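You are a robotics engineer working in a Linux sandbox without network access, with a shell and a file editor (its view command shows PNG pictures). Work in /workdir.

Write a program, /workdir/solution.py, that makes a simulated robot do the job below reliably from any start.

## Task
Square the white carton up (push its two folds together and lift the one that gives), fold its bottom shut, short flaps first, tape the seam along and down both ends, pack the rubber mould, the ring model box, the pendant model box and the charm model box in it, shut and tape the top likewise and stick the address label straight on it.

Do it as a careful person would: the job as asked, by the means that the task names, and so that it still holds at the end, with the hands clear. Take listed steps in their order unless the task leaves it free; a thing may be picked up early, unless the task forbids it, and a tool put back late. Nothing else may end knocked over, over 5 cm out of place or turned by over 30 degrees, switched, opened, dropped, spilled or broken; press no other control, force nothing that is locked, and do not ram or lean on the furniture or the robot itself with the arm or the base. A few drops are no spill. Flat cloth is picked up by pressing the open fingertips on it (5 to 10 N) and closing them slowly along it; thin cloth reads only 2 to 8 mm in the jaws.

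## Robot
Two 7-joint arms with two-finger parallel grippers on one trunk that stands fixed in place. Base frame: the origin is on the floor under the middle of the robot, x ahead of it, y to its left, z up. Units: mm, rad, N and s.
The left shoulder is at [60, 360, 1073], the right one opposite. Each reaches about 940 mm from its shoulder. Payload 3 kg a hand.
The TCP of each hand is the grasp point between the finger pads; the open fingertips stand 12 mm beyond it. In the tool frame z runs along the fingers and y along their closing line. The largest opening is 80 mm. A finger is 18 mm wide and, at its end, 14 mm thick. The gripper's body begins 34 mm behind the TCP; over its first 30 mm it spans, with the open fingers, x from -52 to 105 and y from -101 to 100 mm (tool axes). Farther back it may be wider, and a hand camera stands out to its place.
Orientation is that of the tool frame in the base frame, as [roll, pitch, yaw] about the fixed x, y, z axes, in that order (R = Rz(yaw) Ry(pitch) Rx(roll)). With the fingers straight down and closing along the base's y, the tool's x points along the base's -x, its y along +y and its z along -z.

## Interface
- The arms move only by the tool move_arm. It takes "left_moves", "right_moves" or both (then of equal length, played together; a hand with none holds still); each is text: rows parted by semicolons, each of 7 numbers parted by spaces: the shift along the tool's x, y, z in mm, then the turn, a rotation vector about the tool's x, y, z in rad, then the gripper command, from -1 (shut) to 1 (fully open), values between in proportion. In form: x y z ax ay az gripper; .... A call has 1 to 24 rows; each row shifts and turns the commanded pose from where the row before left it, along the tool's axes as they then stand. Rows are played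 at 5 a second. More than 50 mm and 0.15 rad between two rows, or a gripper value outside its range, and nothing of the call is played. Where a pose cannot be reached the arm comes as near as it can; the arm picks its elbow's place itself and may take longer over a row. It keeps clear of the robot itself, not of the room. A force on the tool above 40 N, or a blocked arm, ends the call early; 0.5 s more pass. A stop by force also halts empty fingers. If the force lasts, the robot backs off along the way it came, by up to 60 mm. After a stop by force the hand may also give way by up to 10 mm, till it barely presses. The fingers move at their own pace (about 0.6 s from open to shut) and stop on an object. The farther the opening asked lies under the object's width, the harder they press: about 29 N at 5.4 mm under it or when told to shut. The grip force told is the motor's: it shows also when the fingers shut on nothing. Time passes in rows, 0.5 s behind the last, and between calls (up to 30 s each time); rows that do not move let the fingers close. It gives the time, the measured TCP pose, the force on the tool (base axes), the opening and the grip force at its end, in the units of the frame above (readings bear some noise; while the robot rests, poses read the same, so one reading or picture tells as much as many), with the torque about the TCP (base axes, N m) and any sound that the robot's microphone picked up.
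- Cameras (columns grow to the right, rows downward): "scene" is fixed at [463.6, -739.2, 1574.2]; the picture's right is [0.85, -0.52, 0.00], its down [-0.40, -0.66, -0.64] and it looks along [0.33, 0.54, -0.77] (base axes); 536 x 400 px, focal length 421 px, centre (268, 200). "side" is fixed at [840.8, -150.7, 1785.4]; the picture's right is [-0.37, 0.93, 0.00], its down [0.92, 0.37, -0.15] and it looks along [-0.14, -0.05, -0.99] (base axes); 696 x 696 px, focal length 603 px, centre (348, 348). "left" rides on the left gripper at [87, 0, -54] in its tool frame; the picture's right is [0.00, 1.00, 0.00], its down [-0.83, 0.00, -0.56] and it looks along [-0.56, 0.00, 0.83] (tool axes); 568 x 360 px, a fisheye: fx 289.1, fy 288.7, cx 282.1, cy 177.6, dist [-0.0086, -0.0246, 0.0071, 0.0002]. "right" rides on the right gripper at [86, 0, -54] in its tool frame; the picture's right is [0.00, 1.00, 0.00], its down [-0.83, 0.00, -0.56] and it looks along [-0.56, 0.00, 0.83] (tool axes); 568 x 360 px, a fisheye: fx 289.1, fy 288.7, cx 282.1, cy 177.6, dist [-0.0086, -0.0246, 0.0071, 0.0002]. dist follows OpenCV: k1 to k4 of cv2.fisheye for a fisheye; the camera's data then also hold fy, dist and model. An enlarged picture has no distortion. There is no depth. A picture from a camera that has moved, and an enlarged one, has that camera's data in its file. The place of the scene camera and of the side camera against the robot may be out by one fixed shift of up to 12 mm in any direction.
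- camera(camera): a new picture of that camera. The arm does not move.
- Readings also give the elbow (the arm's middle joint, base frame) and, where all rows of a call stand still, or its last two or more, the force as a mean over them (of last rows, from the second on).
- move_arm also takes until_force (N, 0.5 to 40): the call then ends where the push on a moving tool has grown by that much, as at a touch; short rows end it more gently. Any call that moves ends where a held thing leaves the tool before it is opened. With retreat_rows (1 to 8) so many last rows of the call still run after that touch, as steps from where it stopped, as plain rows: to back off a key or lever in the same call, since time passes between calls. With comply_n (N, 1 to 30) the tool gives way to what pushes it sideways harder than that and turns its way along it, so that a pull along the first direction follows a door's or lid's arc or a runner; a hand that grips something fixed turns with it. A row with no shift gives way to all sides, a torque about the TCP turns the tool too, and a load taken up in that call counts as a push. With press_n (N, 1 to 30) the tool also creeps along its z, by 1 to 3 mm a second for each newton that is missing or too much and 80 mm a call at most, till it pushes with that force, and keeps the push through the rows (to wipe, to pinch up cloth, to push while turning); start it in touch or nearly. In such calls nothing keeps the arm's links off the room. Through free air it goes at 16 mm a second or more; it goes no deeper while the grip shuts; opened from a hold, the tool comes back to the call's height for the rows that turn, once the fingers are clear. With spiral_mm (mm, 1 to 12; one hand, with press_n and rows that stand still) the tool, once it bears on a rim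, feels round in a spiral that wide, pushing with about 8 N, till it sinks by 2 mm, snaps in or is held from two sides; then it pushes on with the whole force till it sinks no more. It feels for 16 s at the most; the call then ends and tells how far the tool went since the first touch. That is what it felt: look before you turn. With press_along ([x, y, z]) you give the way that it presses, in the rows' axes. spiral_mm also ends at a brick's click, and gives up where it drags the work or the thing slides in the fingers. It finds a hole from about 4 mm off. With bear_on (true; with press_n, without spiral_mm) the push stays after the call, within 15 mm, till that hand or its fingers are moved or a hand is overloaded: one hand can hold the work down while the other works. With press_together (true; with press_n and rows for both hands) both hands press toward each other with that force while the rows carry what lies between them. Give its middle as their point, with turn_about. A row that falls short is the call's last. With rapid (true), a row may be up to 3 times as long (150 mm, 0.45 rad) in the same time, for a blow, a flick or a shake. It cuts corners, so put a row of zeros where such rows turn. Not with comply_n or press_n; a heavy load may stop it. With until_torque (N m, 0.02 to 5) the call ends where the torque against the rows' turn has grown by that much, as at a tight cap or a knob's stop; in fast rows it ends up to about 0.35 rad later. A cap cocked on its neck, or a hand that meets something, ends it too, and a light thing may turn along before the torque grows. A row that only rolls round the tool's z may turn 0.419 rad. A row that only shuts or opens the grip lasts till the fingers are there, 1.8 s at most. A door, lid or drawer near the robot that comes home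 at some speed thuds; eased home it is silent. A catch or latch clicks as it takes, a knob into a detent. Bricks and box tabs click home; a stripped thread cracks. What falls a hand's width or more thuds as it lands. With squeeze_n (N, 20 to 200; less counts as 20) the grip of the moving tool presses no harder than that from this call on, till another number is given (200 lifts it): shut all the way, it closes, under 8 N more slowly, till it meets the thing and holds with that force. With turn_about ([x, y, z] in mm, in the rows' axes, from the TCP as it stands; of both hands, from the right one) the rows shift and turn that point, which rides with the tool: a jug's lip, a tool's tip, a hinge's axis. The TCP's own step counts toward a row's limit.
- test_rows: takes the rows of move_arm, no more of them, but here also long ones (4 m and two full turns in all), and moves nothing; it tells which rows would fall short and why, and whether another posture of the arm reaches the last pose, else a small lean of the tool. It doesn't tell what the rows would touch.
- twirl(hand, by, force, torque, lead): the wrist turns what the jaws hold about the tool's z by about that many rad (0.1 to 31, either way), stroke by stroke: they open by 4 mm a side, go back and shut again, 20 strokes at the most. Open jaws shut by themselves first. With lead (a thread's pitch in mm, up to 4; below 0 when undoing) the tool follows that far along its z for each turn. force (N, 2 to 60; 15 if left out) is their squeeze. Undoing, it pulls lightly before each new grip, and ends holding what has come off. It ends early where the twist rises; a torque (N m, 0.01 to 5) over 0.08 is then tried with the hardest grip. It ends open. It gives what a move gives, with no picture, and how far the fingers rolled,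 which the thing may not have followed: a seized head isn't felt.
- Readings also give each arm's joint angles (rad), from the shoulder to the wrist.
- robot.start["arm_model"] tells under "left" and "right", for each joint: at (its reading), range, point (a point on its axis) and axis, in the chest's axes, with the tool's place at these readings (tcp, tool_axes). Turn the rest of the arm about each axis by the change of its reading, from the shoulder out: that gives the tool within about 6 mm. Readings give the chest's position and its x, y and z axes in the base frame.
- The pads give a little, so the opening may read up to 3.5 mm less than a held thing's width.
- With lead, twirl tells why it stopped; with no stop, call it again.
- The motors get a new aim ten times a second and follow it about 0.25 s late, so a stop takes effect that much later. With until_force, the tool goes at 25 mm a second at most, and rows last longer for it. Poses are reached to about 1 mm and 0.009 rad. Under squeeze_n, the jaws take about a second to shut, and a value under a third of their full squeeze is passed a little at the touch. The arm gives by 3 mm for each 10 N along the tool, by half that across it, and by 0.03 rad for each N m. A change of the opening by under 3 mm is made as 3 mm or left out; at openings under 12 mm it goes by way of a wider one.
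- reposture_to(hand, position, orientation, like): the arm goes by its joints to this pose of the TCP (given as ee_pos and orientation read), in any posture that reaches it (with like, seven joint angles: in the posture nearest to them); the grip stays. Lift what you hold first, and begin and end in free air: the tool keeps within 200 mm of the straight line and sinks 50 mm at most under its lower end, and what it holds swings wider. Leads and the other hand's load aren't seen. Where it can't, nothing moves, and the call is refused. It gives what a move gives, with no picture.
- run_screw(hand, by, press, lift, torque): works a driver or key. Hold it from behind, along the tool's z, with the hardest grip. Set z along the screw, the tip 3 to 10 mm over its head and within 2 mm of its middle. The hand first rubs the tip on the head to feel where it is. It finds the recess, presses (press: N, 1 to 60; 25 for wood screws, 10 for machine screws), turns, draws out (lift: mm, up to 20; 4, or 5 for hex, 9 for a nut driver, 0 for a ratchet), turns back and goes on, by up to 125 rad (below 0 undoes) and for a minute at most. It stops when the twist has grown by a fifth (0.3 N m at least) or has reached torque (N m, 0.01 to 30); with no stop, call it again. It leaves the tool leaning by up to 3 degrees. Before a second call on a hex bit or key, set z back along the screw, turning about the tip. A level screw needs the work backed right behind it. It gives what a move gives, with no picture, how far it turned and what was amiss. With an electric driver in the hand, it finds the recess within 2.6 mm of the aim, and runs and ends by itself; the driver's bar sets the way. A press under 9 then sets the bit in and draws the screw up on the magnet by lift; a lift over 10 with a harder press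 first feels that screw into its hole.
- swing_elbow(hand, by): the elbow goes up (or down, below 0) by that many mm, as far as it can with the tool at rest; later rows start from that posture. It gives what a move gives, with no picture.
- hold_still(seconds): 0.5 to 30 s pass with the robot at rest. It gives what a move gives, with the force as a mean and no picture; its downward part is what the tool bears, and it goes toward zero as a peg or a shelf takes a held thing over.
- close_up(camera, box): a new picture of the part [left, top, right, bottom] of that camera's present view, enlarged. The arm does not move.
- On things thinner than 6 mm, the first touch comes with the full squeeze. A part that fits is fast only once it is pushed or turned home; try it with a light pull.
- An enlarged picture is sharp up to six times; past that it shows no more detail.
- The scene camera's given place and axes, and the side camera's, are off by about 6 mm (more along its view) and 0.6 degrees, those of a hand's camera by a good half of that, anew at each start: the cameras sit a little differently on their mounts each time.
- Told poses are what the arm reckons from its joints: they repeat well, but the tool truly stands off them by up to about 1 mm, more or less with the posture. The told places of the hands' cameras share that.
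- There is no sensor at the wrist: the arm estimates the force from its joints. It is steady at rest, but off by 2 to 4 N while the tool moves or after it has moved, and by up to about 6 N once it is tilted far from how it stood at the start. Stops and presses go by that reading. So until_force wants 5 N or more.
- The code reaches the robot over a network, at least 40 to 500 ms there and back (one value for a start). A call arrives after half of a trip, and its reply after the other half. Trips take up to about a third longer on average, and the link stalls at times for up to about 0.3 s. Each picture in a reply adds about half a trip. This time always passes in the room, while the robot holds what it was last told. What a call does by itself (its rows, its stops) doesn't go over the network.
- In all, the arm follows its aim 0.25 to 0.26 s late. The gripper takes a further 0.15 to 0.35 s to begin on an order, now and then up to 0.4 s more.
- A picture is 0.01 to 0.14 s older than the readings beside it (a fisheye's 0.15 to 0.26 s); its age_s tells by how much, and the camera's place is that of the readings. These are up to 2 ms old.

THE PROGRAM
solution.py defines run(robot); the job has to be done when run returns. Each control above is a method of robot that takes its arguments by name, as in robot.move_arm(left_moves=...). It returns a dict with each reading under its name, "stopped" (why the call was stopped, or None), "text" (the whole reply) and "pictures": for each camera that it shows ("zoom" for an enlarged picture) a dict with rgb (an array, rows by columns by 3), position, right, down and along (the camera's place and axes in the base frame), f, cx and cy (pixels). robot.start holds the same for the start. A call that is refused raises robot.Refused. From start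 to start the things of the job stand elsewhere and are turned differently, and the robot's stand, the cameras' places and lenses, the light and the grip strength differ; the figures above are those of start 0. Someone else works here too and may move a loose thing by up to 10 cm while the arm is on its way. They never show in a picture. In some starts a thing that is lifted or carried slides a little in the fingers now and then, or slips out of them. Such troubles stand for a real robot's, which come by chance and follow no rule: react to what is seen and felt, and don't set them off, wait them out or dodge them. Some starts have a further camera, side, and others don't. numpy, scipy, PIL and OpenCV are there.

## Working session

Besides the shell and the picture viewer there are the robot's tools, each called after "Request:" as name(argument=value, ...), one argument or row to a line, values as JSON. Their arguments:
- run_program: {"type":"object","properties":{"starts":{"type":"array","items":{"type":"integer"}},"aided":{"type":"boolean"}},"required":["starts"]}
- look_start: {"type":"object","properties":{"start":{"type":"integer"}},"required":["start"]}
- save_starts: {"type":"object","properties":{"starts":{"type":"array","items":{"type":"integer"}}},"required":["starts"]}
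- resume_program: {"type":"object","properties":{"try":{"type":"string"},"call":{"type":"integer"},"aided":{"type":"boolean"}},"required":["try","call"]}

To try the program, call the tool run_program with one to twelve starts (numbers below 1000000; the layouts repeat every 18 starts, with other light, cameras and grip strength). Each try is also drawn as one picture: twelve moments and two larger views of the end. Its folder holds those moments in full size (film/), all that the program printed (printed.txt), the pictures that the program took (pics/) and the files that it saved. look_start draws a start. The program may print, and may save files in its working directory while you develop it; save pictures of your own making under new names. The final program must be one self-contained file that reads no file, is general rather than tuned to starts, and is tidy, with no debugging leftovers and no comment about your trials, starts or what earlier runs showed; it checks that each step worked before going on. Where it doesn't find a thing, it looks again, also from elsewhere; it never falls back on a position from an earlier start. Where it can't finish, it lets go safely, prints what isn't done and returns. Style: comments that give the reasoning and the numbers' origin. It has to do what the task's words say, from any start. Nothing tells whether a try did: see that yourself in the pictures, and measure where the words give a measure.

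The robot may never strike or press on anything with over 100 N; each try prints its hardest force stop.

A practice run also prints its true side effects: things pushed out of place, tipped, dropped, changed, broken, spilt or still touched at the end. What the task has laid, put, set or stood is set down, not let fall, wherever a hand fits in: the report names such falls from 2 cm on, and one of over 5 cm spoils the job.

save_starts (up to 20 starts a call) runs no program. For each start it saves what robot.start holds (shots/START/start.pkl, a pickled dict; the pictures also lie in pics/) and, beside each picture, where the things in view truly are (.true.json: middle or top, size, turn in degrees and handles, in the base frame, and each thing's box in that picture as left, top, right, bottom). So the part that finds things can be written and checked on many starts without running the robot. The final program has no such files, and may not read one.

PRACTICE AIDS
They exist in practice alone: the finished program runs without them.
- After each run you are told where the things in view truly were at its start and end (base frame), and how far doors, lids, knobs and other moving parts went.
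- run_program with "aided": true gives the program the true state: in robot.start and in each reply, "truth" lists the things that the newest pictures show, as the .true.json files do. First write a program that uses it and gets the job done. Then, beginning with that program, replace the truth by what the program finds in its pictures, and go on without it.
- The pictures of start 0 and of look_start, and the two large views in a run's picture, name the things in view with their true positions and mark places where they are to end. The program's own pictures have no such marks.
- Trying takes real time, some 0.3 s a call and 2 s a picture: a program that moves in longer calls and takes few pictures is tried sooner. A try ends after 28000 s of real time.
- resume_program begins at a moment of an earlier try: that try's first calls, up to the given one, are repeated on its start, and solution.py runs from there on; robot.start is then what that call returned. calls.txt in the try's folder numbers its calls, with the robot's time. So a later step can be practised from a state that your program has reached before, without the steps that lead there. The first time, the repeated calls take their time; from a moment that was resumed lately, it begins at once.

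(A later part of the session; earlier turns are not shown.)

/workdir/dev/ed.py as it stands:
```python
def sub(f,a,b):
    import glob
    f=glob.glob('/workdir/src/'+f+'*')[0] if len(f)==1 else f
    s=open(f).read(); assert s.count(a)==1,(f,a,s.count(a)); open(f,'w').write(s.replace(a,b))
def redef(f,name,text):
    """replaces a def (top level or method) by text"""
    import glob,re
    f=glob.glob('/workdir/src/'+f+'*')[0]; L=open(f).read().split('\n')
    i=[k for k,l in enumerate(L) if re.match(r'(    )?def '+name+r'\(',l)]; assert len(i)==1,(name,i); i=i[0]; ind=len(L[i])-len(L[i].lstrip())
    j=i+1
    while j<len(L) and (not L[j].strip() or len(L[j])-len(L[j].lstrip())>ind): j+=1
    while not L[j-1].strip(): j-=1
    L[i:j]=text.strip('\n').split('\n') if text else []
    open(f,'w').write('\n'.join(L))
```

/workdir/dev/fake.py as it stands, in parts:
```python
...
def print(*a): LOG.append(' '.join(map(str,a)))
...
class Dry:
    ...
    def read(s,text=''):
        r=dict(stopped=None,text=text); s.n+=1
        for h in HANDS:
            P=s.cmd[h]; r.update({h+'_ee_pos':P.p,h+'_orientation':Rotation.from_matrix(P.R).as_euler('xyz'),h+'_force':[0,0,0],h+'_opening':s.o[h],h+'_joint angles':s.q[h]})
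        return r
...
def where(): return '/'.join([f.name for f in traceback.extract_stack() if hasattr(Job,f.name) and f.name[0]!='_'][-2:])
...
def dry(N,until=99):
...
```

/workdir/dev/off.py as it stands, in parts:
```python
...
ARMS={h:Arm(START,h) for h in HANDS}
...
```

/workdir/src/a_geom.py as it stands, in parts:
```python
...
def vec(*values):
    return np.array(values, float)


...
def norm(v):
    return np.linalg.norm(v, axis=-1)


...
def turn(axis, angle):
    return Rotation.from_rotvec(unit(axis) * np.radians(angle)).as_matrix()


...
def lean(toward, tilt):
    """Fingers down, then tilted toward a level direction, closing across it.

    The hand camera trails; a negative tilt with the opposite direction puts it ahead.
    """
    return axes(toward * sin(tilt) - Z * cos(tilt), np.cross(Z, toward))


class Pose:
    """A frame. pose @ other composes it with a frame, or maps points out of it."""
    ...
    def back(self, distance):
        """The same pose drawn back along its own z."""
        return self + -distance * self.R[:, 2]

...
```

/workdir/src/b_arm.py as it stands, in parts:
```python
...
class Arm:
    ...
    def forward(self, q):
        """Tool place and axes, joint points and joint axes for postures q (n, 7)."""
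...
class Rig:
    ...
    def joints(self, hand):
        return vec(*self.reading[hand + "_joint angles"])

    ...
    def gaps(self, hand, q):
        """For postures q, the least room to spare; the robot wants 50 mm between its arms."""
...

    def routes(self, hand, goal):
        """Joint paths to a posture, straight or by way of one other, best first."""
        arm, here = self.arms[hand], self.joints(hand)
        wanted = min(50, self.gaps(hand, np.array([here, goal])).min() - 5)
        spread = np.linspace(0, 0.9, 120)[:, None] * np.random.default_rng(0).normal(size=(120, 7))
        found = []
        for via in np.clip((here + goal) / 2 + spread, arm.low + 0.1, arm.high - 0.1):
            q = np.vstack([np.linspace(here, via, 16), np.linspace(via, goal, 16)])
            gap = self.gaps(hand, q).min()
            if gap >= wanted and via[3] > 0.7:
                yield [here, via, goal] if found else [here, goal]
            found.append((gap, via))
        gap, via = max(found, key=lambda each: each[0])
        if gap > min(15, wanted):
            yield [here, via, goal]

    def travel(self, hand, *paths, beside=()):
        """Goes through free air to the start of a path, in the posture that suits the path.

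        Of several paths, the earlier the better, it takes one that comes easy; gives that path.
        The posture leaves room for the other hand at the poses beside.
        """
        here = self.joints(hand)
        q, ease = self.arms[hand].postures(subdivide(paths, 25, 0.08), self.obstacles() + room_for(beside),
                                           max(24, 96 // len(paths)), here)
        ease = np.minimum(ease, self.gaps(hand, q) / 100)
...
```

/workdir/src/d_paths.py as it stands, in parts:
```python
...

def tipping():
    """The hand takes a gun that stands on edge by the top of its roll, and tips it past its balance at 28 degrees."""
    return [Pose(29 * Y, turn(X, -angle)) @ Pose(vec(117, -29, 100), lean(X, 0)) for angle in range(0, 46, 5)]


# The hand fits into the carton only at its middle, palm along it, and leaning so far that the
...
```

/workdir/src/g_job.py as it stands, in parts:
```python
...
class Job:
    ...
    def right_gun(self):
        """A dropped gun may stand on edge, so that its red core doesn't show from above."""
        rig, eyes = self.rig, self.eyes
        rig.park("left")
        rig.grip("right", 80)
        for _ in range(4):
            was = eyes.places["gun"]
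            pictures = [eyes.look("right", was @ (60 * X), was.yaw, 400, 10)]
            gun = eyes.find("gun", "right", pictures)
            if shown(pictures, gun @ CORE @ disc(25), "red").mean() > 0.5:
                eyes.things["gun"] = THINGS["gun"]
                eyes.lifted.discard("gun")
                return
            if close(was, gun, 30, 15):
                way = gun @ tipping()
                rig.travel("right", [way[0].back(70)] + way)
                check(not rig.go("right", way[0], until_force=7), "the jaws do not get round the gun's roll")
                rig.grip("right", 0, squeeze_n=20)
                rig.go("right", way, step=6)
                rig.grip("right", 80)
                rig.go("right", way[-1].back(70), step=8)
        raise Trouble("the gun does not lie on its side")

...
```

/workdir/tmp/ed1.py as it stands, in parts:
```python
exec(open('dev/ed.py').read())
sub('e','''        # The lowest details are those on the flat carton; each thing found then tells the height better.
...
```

View /workdir/tmp/m.png

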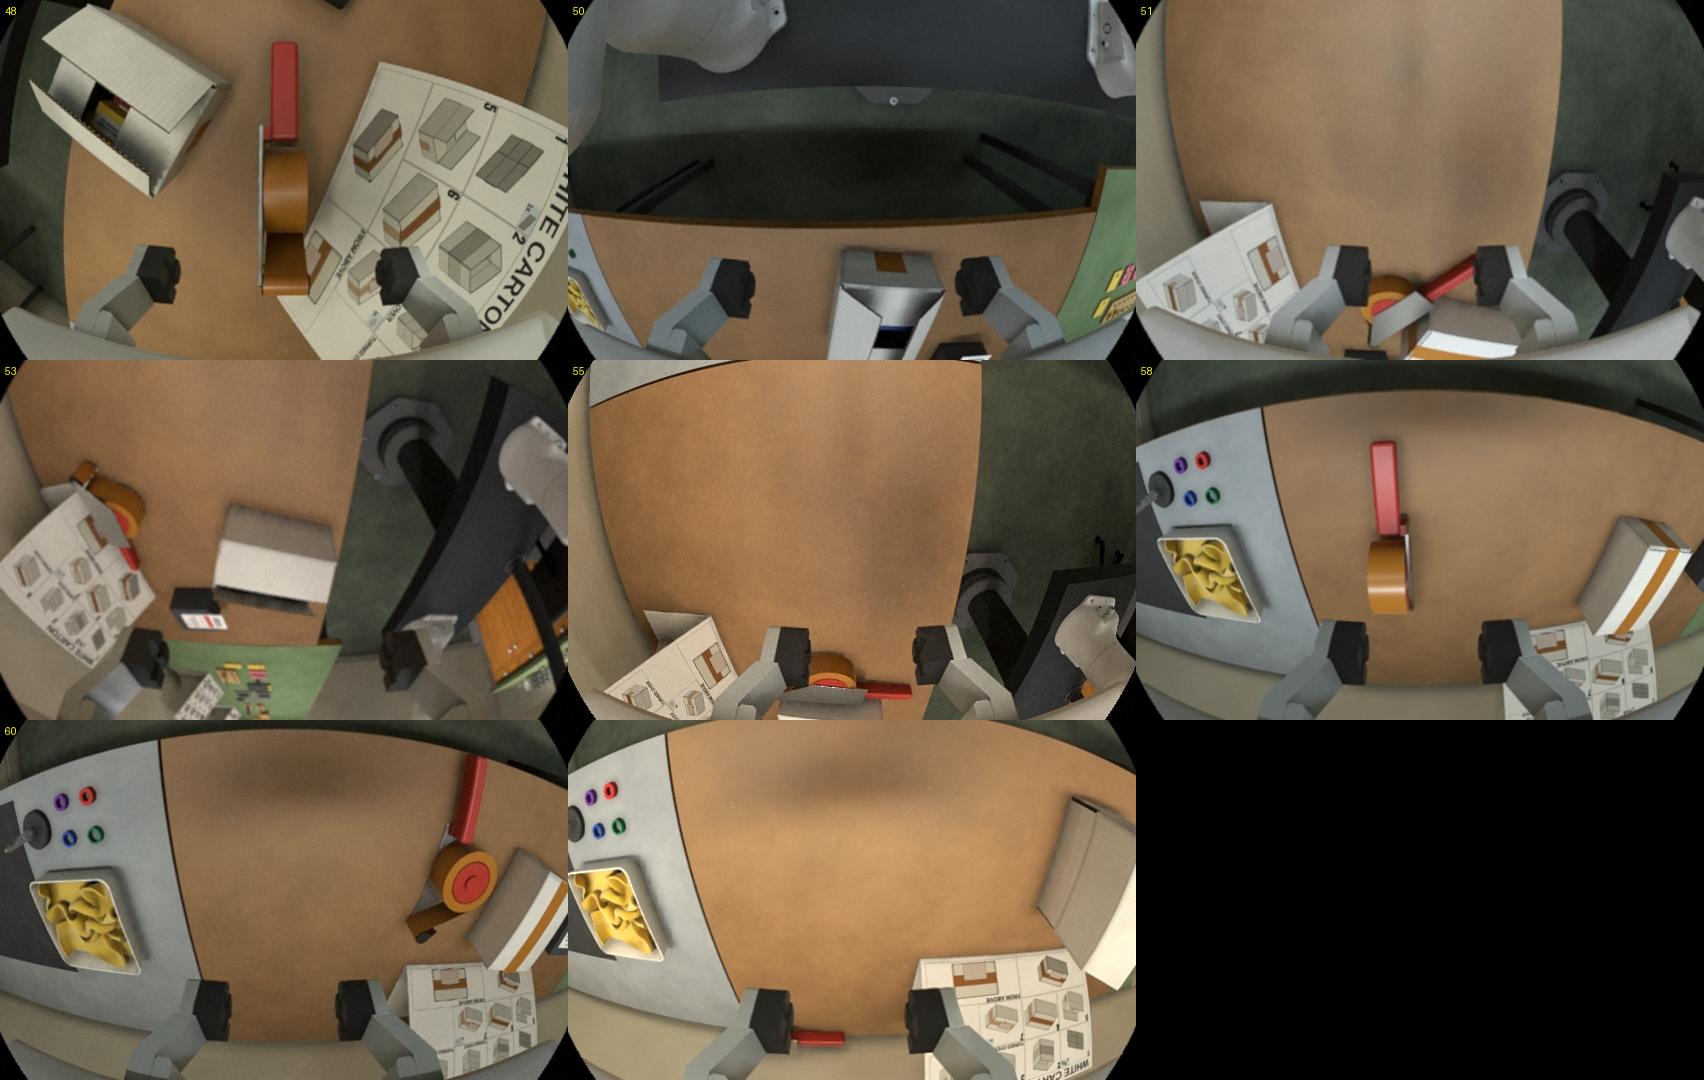

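```bash
cd /workdir && cat dev/fake.py dev/dry.sh; grep -n "" runs/107_start103/calls.txt | sed -n 296,312p
```

```text
"""kinematics-only dry run of the whole job: python3 dev/fake.py layouts..."""
import sys,builtins,traceback
exec(open('/workdir/dev/off.py').read())
LOG=[]
def print(*a): LOG.append(' '.join(map(str,a)))
def st(*a): pass
snap=tr=gr=st
class Dry:
    class Refused(Exception): pass
    def __init__(s):
        s.start=START; s.q={h:vec(*START[h+'_joint angles']) for h in HANDS}; s.cmd={h:s.fk(h) for h in HANDS}; s.o=dict.fromkeys(HANDS,80.); s.n=0; s.worst=(1,'')
        s.start=dict(START,**s.read())
    def fk(s,h): p,R=ARMS[h].forward(s.q[h][None])[:2]; return Pose(p[0],R[0])
    def read(s,text=''):
        r=dict(stopped=None,text=text); s.n+=1
        for h in HANDS:
            P=s.cmd[h]; r.update({h+'_ee_pos':P.p,h+'_orientation':Rotation.from_matrix(P.R).as_euler('xyz'),h+'_force':[0,0,0],h+'_opening':s.o[h],h+'_joint angles':s.q[h]})
        return r
    def move_arm(s,**k):
        text=''; rig=s.job.rig; rows={h:[vec(*map(float,r.split())) for r in k[h+'_moves'].split(';')] for h in HANDS if h+'_moves' in k}
        for i in range(len(list(rows.values())[0])):
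            for h in rows:
                r=rows[h][i]; s.cmd[h]=P=s.cmd[h]@Pose(r[:3],Rotation.from_rotvec(r[3:6]).as_matrix()); o=40*(r[6]+1)
                if o>0: s.o[h]=o; s.shut=getattr(s,'shut',set())-{h}
                elif h not in getattr(s,'shut',()):
                    s.o[h]=0; s.shut|={h}
                    for n in ['gun',*GOODS]:
                        if n in rig.room and distances(P.p[None],rig.room[n])[0]<8: s.o[h]=np.ptp(s.job.eyes.places[n]@THINGS[n].shape@P.R[:,1])
                q,e=ARMS[h].follow(s.q[h][None],P.p[None],P.R[None],6); s.q[h]=q[0]
                if e[0]<s.worst[0]: s.worst=(round(e[0],2),h[0]+':'+where())
                if e[0]<=-1: text+=h+' hand out of'; s.cmd[h]=s.fk(h)
            a,b=[ARMS[h].balls(s.q[h][None])[0] for h in HANDS]; g=(norm(a[:,None,:3]-b[:,:3])-a[:,None,3]-b[:,3]).min()
            if g<s.near[0] and 'fold_long' not in where(): s.near=(round(g),where())
            for h,B in zip(HANDS,(a,b)):
                for n in ['leaflet','feeder','gun','neighbours',*GOODS]:
                    if n in rig.room and distances(s.cmd[h].p[None],rig.room[n])[0]>30:
                        g=clearance(B,rig.room[n])
                        if g<s.hit[0] and not (n=='feeder' and 'take_label' in where()): s.hit=(round(float(g)),n.split()[0],where())
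        return s.read(text)
    def reposture_to(s,hand,like,**k): s.q[hand]=vec(*like); s.cmd[hand]=s.fk(hand); return s.read()
def where(): return '/'.join([f.name for f in traceback.extract_stack() if hasattr(Job,f.name) and f.name[0]!='_'][-2:])
def invent(N):
    g=np.random.default_rng(N); U=g.uniform; f=g.choice([333,383,383,433,433,433,483,533]); c=g.choice([-325,-275,-225,-175,-125]); l,r=c+600,c-600
    room={'bench':boxes((f,2000,-1500,1500,0,740)),'neighbours':boxes(*[(f+b,2000,e+s*a,s*1500,0,740+h) for e,s in((l,1),(r,-1)) for b,a,h in((0,30,45),(300,100,280))])}
    while True:
        R=dict(room); pl={}; R['leaflet']=spot(f+U(414,492),c+U(-95,80),740,U(-10,14))@LEAFLET
        for n,b in dict(carton=(110,306,-80,50,-130,-23),gun=(127,266,-442,-265,-10,36),feeder=(254,364,206,382,-29,29),**{n:(40,314,180,515,0,180) for n in GOODS}).items():
            for _ in range(200):
                P=spot(f+U(*b[:2]),c+U(*b[2:4]),740,U(*b[4:])); sh=P@THINGS[n].bulk; pts=filled(sh); pts[:,2]=747
                if min(clearance(pts,v*(1,1,0)+np.where(CORNERS[:,2:],800,700)*Z if k!='leaflet' else v) for k,v in R.items() if k not in room)>20: break
            else: break
            pl[n],R[n]=P,sh
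        else: return R,pl,(f,r,l)
def state(L):
    if L>=100: return invent(L)
    L%=18
    fs=[f for f in sorted(glob.glob('/workdir/runs/*/ck_01.pkl')) if int(f.split('start')[1].split('/')[0].split('_')[0])%18==L and f.split('/')[3]>'080']
    if fs: c=pickle.load(open(fs[-1],'rb'))['state']; e=unplain(c['eyes']); return c['rig']['room'],e['places'],(e['front'],e['right'],e['left'])
    r,e,_=world(L); return r.room,e.places,(e.front,e.right,e.left)
_check=check
def check(w,c):
    if 'between the hands' not in c and 'label' not in c: _check(w,c)
shown=lambda *a:np.ones(1); locate=lambda s,g,*a:(g,1)
def dry(N,until=99):
    rng=np.random.default_rng(N); LOG.clear()
    robot=Dry(); robot.near=robot.hit=(99,''); job=robot.job=Job(robot); rig,e=job.rig,job.eyes; rig.room,e.places,(e.front,e.right,e.left)=state(N); e.top=740
    e.shoot=lambda h:1; e.flap=lambda k,p:e.upper[k]; e.taped=e.sees_packed=lambda *a:True
    def rec(n,p):
        P=e.places[n]; k=1 if n=='carton' else .4; return e.place(n,Pose(P.p+k*vec(*rng.normal(0,1.5,2),0),turn(Z,k*rng.normal(0,.5))@P.R))
    e.recognise=rec
    def touch(h,by,force=6): rig.shift(h,by-10*unit(by),step=20); return rig.pose(h)
    def bear(h,f,along=-Z,most=20): rig.shift(h,.6*f*along); return .6*f*along
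    rig.touch,rig.bear=touch,bear; rig.heard=lambda s:s=='rip'
    _site=job.planner.site
    def site(*a): w,r=_site(*a); print('site','same' if r is a[0] else '%d,%d,%d'%(*r.p[:2],r.yaw),('+%d '%w.onward)*(w.onward>0)+';'); return w,r
    _as=job.set_aside
    def aside(n,sw,hand_over=False): print('  aside',n,hand_over); job.swept=sw; return _as(n,sw,hand_over)
    job.set_aside=aside
    job.planner.site=site; t=time.time(); res='ok'
    if abs(e.places['feeder'].yaw)>90: e.place('feeder',e.places['feeder']@spot(0,0,0,180))
    T=[]
    for name,step in job.steps[1:until]:
        def go():
            try: step()
            except Exception as x: T.append('%s: %s @%s'%(name,x,'/'.join(f.name for f in traceback.extract_tb(x.__traceback__)[2:]))); raise
        if not job.attempt(go): res='FAIL'; break
    res+=' %d %s'%(len(T),list(dict.fromkeys(T)))*bool(T)
    builtins.print(N,res,'%ds'%(time.time()-t),'n%d'%robot.n,'ease',*robot.worst,'arms',*robot.near,'hit',*robot.hit,'|',' '.join(l[5:] if l[0]=='s' else l.split()[1][:3]+('!' if 'True' in l else '') for l in LOG if l.startswith(('site','  aside'))),flush=True)
    return job
if __name__=='__main__':
    for N in sys.argv[1:]: job=dry(int(N))
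#!/bin/bash
cd /workdir; export OMP_NUM_THREADS=1; echo "$@" | xargs -n1 -P2 python3 dev/fake.py 2>&1 | sort -n | sed 's/\[ */[/g; s/  */ /g'
296:296 589.0 s camera
297:297 595.7 s reposture_to
298:298 596.6 s move_arm
299:299 598.6 s reposture_to
300:300 601.1 s reposture_to
301:301 602.2 s move_arm
302:302 602.5 s camera
303:303 604.6 s reposture_to
304:304 606.3 s move_arm
305:305 606.6 s camera
306:306 608.7 s reposture_to
307:307 609.7 s move_arm
308:308 609.9 s camera
309:309 611.9 s reposture_to
310:310 612.8 s move_arm
311:311 613.1 s camera
312:312 614.8 s reposture_to
```

```bash
cd /workdir && sed -n 280,296p runs/107_start103/calls.txt | tr '\n' ';'; cat > dev/laden.py <<'E'
import sys
src=open('/workdir/dev/fake.py').read().split("if __name__")[0]
exec(src)
_rp=Dry.reposture_to; REC=[]
def rp(s,hand,like,**k):
    job=s.job; q0=s.q[hand].copy(); r=_rp(s,hand,like,**k)
    if hand in job.held:
        n=job.held[hand][0]; c=job.rig.load[hand][:,:3].mean(0); e=job.eyes
        p,R=ARMS[hand].forward(np.linspace(q0,s.q[hand],6))[:2]; P=p+R@c
        d=norm(np.diff(P,axis=0)); M=(P[1:]+P[:-1])/2
        edge=np.min([M[:,0]-e.front,M[:,1]-e.right,e.left-M[:,1]],axis=0)
        for dd,ee,m in zip(d,edge,M): REC.append((n=='gun',dd,ee,m[2]-740,m[0]))
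        if n=='gun' and job.strips==0: builtins.print('   ',where(),P[-1].round(),'edge',edge[-1].round(),'d',d.sum().round())
    return r
Dry.reposture_to=rp
for N in sys.argv[1:]:
    REC.clear(); dry(int(N),12); A=np.array(REC)
    for g in (1,0):
        B=A[A[:,0]==g]; builtins.print(N,'gun ' if g else 'good','len %d off %d near-edge %d meanz %d maxz %d maxx %d'%(B[:,1].sum(),B[B[:,2]<0,1].sum(),B[B[:,2]<80,1].sum(),B[:,1]@B[:,3]/B[:,1].sum(),B[:,3].max(),B[:,4].max()),flush=True)
E
export OMP_NUM_THREADS=1; (python3 dev/laden.py 13 12 > tmp/l1.txt 2>&1 & python3 dev/laden.py 14 17 > tmp/l2.txt 2>&1; wait); cut -c1-160 tmp/l1.txt tmp/l2.txt
```

```text
280 561.4 s reposture_to;281 562.4 s move_arm;282 562.6 s camera;283 564.9 s move_arm;284 567.1 s move_arm;285 568.6 s move_arm;286 570.7 s move_arm;287 574.4 s reposture_to;288 576.3 s reposture_to;289 579.0 s hold_still;290 580.4 s move_arm;291 582.5 s reposture_to;292 583.5 s move_arm;293 583.8 s camera;294 587.1 s reposture_to;295 588.8 s move_arm;296 589.0 s camera;    attempt/tape [ 834. -536. 1097.] edge 235.0 d 236.0
    attempt/tape [ 869. -432. 1348.] edge 330.0 d 277.0
    attempt/tape [ 861. -272. 1203.] edge 480.0 d 217.0
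    attempt/tape [ 790.  -86. 1117.] edge 414.0 d 219.0
13 ok 159s n667 ease 0.21 r:tape/draw_tape arms 51 pick/hover hit 13 neighbours set_aside/pick | 485,-40,-101 ; rub rin 590,-80,0 +80 ; 575,-60,23 ; 575,-60,-17
13 gun  len 3611 off 0 near-edge 0 meanz 367 maxz 592 maxx 873
13 good len 4333 off 0 near-edge 264 meanz 237 maxz 566 maxx 726
    attempt/tape [ 841. -501.  936.] edge 322.0 d 59.0
    attempt/tape [ 836. -447.  988.] edge 374.0 d 76.0
    attempt/tape [ 819. -291. 1015.] edge 390.0 d 161.0
    attempt/tape [ 766. -161. 1117.] edge 340.0 d 176.0
12 ok 169s n595 ease 0.1 l:stand_up/roll arms 76 tape/draw_tape hit 9 charm stand_up/roll | 592,-280,-107 ; 562,-140,-7 +140 ; 547,-320,0 ; 577,-300,-23 ; rub! 
12 gun  len 3396 off 0 near-edge 0 meanz 428 maxz 898 maxx 842
12 good len 3943 off 328 near-edge 927 meanz 316 maxz 570 maxx 675
    attempt/tape [ 755. -626. 1027.] edge 198.0 d 177.0
    attempt/tape [ 815. -595. 1152.] edge 221.0 d 145.0
    attempt/tape [ 848. -394. 1085.] edge 404.0 d 219.0
    attempt/tape [ 798. -123. 1117.] edge 426.0 d 281.0
14 ok 179s n696 ease 0.23 l:erect/lock arms 60 pack/pick hit 14 ring set_aside/pick | 497,-80,-101 ; rub rin 605,-80,-11 +80 ; 587,-120,23 ; 587,-120,-23 ; rub!
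14 gun  len 3353 off 0 near-edge 0 meanz 324 maxz 610 maxx 881
14 good len 5869 off 331 near-edge 775 meanz 257 maxz 531 maxx 857
    attempt/tape [ 791. -450.  931.] edge 264.0 d 78.0
    attempt/tape [ 797. -293.  985.] edge 365.0 d 167.0
    attempt/tape [ 760.  -88. 1117.] edge 334.0 d 247.0
17 ok 138s n661 ease 0.26 r:pack/stow arms 68 tape/draw_tape hit 13 feeder stand_up/roll | 547,-40,-95 ; rub rin 562,-40,-11 +140 ; 592,-60,5 ; 577,-60,-17 ; ru
17 gun  len 2751 off 0 near-edge 0 meanz 307 maxz 494 maxx 883
17 good len 3488 off 0 near-edge 419 meanz 212 maxz 358 maxx 750
```

```bash
cd /workdir && python3 - <<'E'
exec(open('dev/ed.py').read())
redef('b','routes','''    def routes(self, hand, goal):
        """Joint paths to a posture, straight or by way of one other, best first."""
        arm, here = self.arms[hand], self.joints(hand)
        wanted = min(50, self.gaps(hand, np.array([here, goal])).min() - 5)
        spread = np.linspace(0, 0.9, 120)[:, None] * np.random.default_rng(0).normal(size=(120, 7))
        vias = np.clip((here + goal) / 2 + spread, arm.low + 0.1, arm.high - 0.1)
        ways = np.hstack([np.linspace(here, vias, 16, axis=1), np.linspace(vias, goal, 16, axis=1)])
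        found = []
        for i in range(len(ways)) if self.load[hand] is None else np.argsort(self.hazard(hand, ways)):
            gap, route = self.gaps(hand, ways[i]).min(), [here, vias[i], goal] if i else [here, goal]
            if gap >= wanted and vias[i, 3] > 0.7:
                yield route
            found.append((gap, route))
        gap, route = max(found, key=lambda each: each[0])
        if gap > min(15, wanted):
            yield route

    def hazard(self, hand, ways):
        """A load is best carried low, over the bench and not far: each way's length times the drop below it."""
        p, R = self.arms[hand].forward(ways.reshape(-1, 7))[:2]
        middle = (p + R @ self.load[hand][:, :3].mean(0)).reshape(len(ways), -1, 3)
        bench = self.room["bench"][0]
        drop = middle[..., 2] - bench[:, 2].max() * (middle[..., 0] > bench[:, 0].min() + 40)
        return (norm(np.diff(middle, axis=1)) * drop[:, 1:]).sum(1)
''')
redef('d','tipping','''def tipping():
    """Ways to take a gun that stands on edge by the top of its roll, and tip it past its balance at 28 degrees."""
    return [[Pose(29 * Y, turn(X, -angle)) @ Pose(vec(117, -29, 100), lean(toward, tilt)) for angle in range(0, 46, 5)]
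            for tilt in (0, 20, -20) for toward in (X, -X)]
''')
sub('g','''                way = gun @ tipping()
                rig.travel("right", [way[0].back(70)] + way)
''','''                way = rig.travel("right", *[[way[0].back(70)] + way for way in gun @ tipping()])[1:]
''')
E
sed -n '/def routes/,/def travel/p' src/b_arm.py | tail -16; sed -n '/^def tipping/,/^STOOP/p' src/d_paths.py
export OMP_NUM_THREADS=1; (python3 dev/laden.py 13 12 > tmp/l1.txt 2>&1 & python3 dev/laden.py 14 17 > tmp/l2.txt 2>&1; wait); cut -c1-160 tmp/l1.txt tmp/l2.txt
```

```text
            if gap >= wanted and vias[i, 3] > 0.7:
                yield route
            found.append((gap, route))
        gap, route = max(found, key=lambda each: each[0])
        if gap > min(15, wanted):
            yield route

    def hazard(self, hand, ways):
        """A load is best carried low, over the bench and not far: each way's length times the drop below it."""
        p, R = self.arms[hand].forward(ways.reshape(-1, 7))[:2]
        middle = (p + R @ self.load[hand][:, :3].mean(0)).reshape(len(ways), -1, 3)
        bench = self.room["bench"][0]
        drop = middle[..., 2] - bench[:, 2].max() * (middle[..., 0] > bench[:, 0].min() + 40)
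        return (norm(np.diff(middle, axis=1)) * drop[:, 1:]).sum(1)

    def travel(self, hand, *paths, beside=()):
def tipping():
    """Ways to take a gun that stands on edge by the top of its roll, and tip it past its balance at 28 degrees."""
    return [[Pose(29 * Y, turn(X, -angle)) @ Pose(vec(117, -29, 100), lean(toward, tilt)) for angle in range(0, 46, 5)]
            for tilt in (0, 20, -20) for toward in (X, -X)]


# The hand fits into the carton only at its middle, palm along it, and leaning so far that the
# camera tucks in under the wrist. Then it is 146 mm wide, with the TCP 21 mm from a long wall.
# Any deeper than DEEPEST the wrist would wedge against the other long flap.
STOOP, INSET, DEEPEST = 32, 21, -4
    attempt/tape [ 778. -489.  986.] edge 281.0 d 117.0
    attempt/tape [ 822. -421. 1083.] edge 346.0 d 126.0
    attempt/tape [ 837. -325. 1184.] edge 440.0 d 141.0
    attempt/tape [ 790.  -86. 1117.] edge 416.0 d 256.0
13 ok 161s n668 ease 0.21 r:tape/draw_tape arms 51 pick/hover hit 13 neighbours set_aside/pick | 485,-40,-101 ; rub rin 590,-80,0 +80 ; 575,-60,23 ; 575,-60,-17
13 gun  len 2609 off 0 near-edge 0 meanz 296 maxz 436 maxx 838
13 good len 3771 off 0 near-edge 146 meanz 207 maxz 370 maxx 728
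    attempt/tape [ 841. -501.  936.] edge 322.0 d 59.0
    attempt/tape [ 836. -447.  988.] edge 374.0 d 76.0
    attempt/tape [ 819. -291. 1015.] edge 390.0 d 161.0
    attempt/tape [ 766. -161. 1117.] edge 340.0 d 176.0
12 ok 182s n596 ease 0.1 l:stand_up/roll arms 76 tape/draw_tape hit 9 charm stand_up/roll | 592,-280,-107 ; 562,-140,-7 +140 ; 547,-320,0 ; 577,-300,-23 ; rub! 
12 gun  len 2958 off 0 near-edge 0 meanz 356 maxz 699 maxx 842
12 good len 3711 off 0 near-edge 352 meanz 288 maxz 507 maxx 669
    attempt/tape [ 694. -551.  892.] edge 265.0 d 74.0
    attempt/tape [ 723. -437.  912.] edge 339.0 d 120.0
    attempt/tape [ 796. -319.  998.] edge 409.0 d 166.0
    attempt/tape [ 798. -123. 1117.] edge 419.0 d 231.0
14 ok 179s n699 ease 0.23 l:erect/lock arms 60 pack/pick hit 14 ring set_aside/pick | 497,-80,-101 ; rub rin 605,-80,-11 +80 ; 587,-120,23 ; 587,-120,-23 ; rub!
14 gun  len 2557 off 0 near-edge 0 meanz 246 maxz 363 maxx 809
14 good len 5192 off 350 near-edge 1039 meanz 225 maxz 477 maxx 857
    attempt/tape [ 798. -442.  926.] edge 273.0 d 85.0
    attempt/tape [ 811. -293.  970.] edge 379.0 d 156.0
    attempt/tape [ 760.  -88. 1117.] edge 336.0 d 259.0
17 ok 146s n663 ease 0.26 r:pack/stow arms 68 tape/draw_tape hit 13 feeder stand_up/roll | 547,-40,-95 ; rub rin 562,-40,-11 +140 ; 592,-60,5 ; 577,-60,-17 ; ru
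17 gun  len 2431 off 0 near-edge 0 meanz 263 maxz 392 maxx 815
17 good len 3299 off 0 near-edge 460 meanz 192 maxz 336 maxx 744
```

```bash
cd /workdir && cat dev/final.sh && dev/final.sh && cp -r src bak/src_c16b && wc -l solution.py
```

```text
#!/bin/bash
# builds the tidy solution.py
cd /workdir; cat src/*.py > solution.py; python3 -m py_compile solution.py; wc solution.py
  2232  14371 110870 solution.py
2232 solution.py
```

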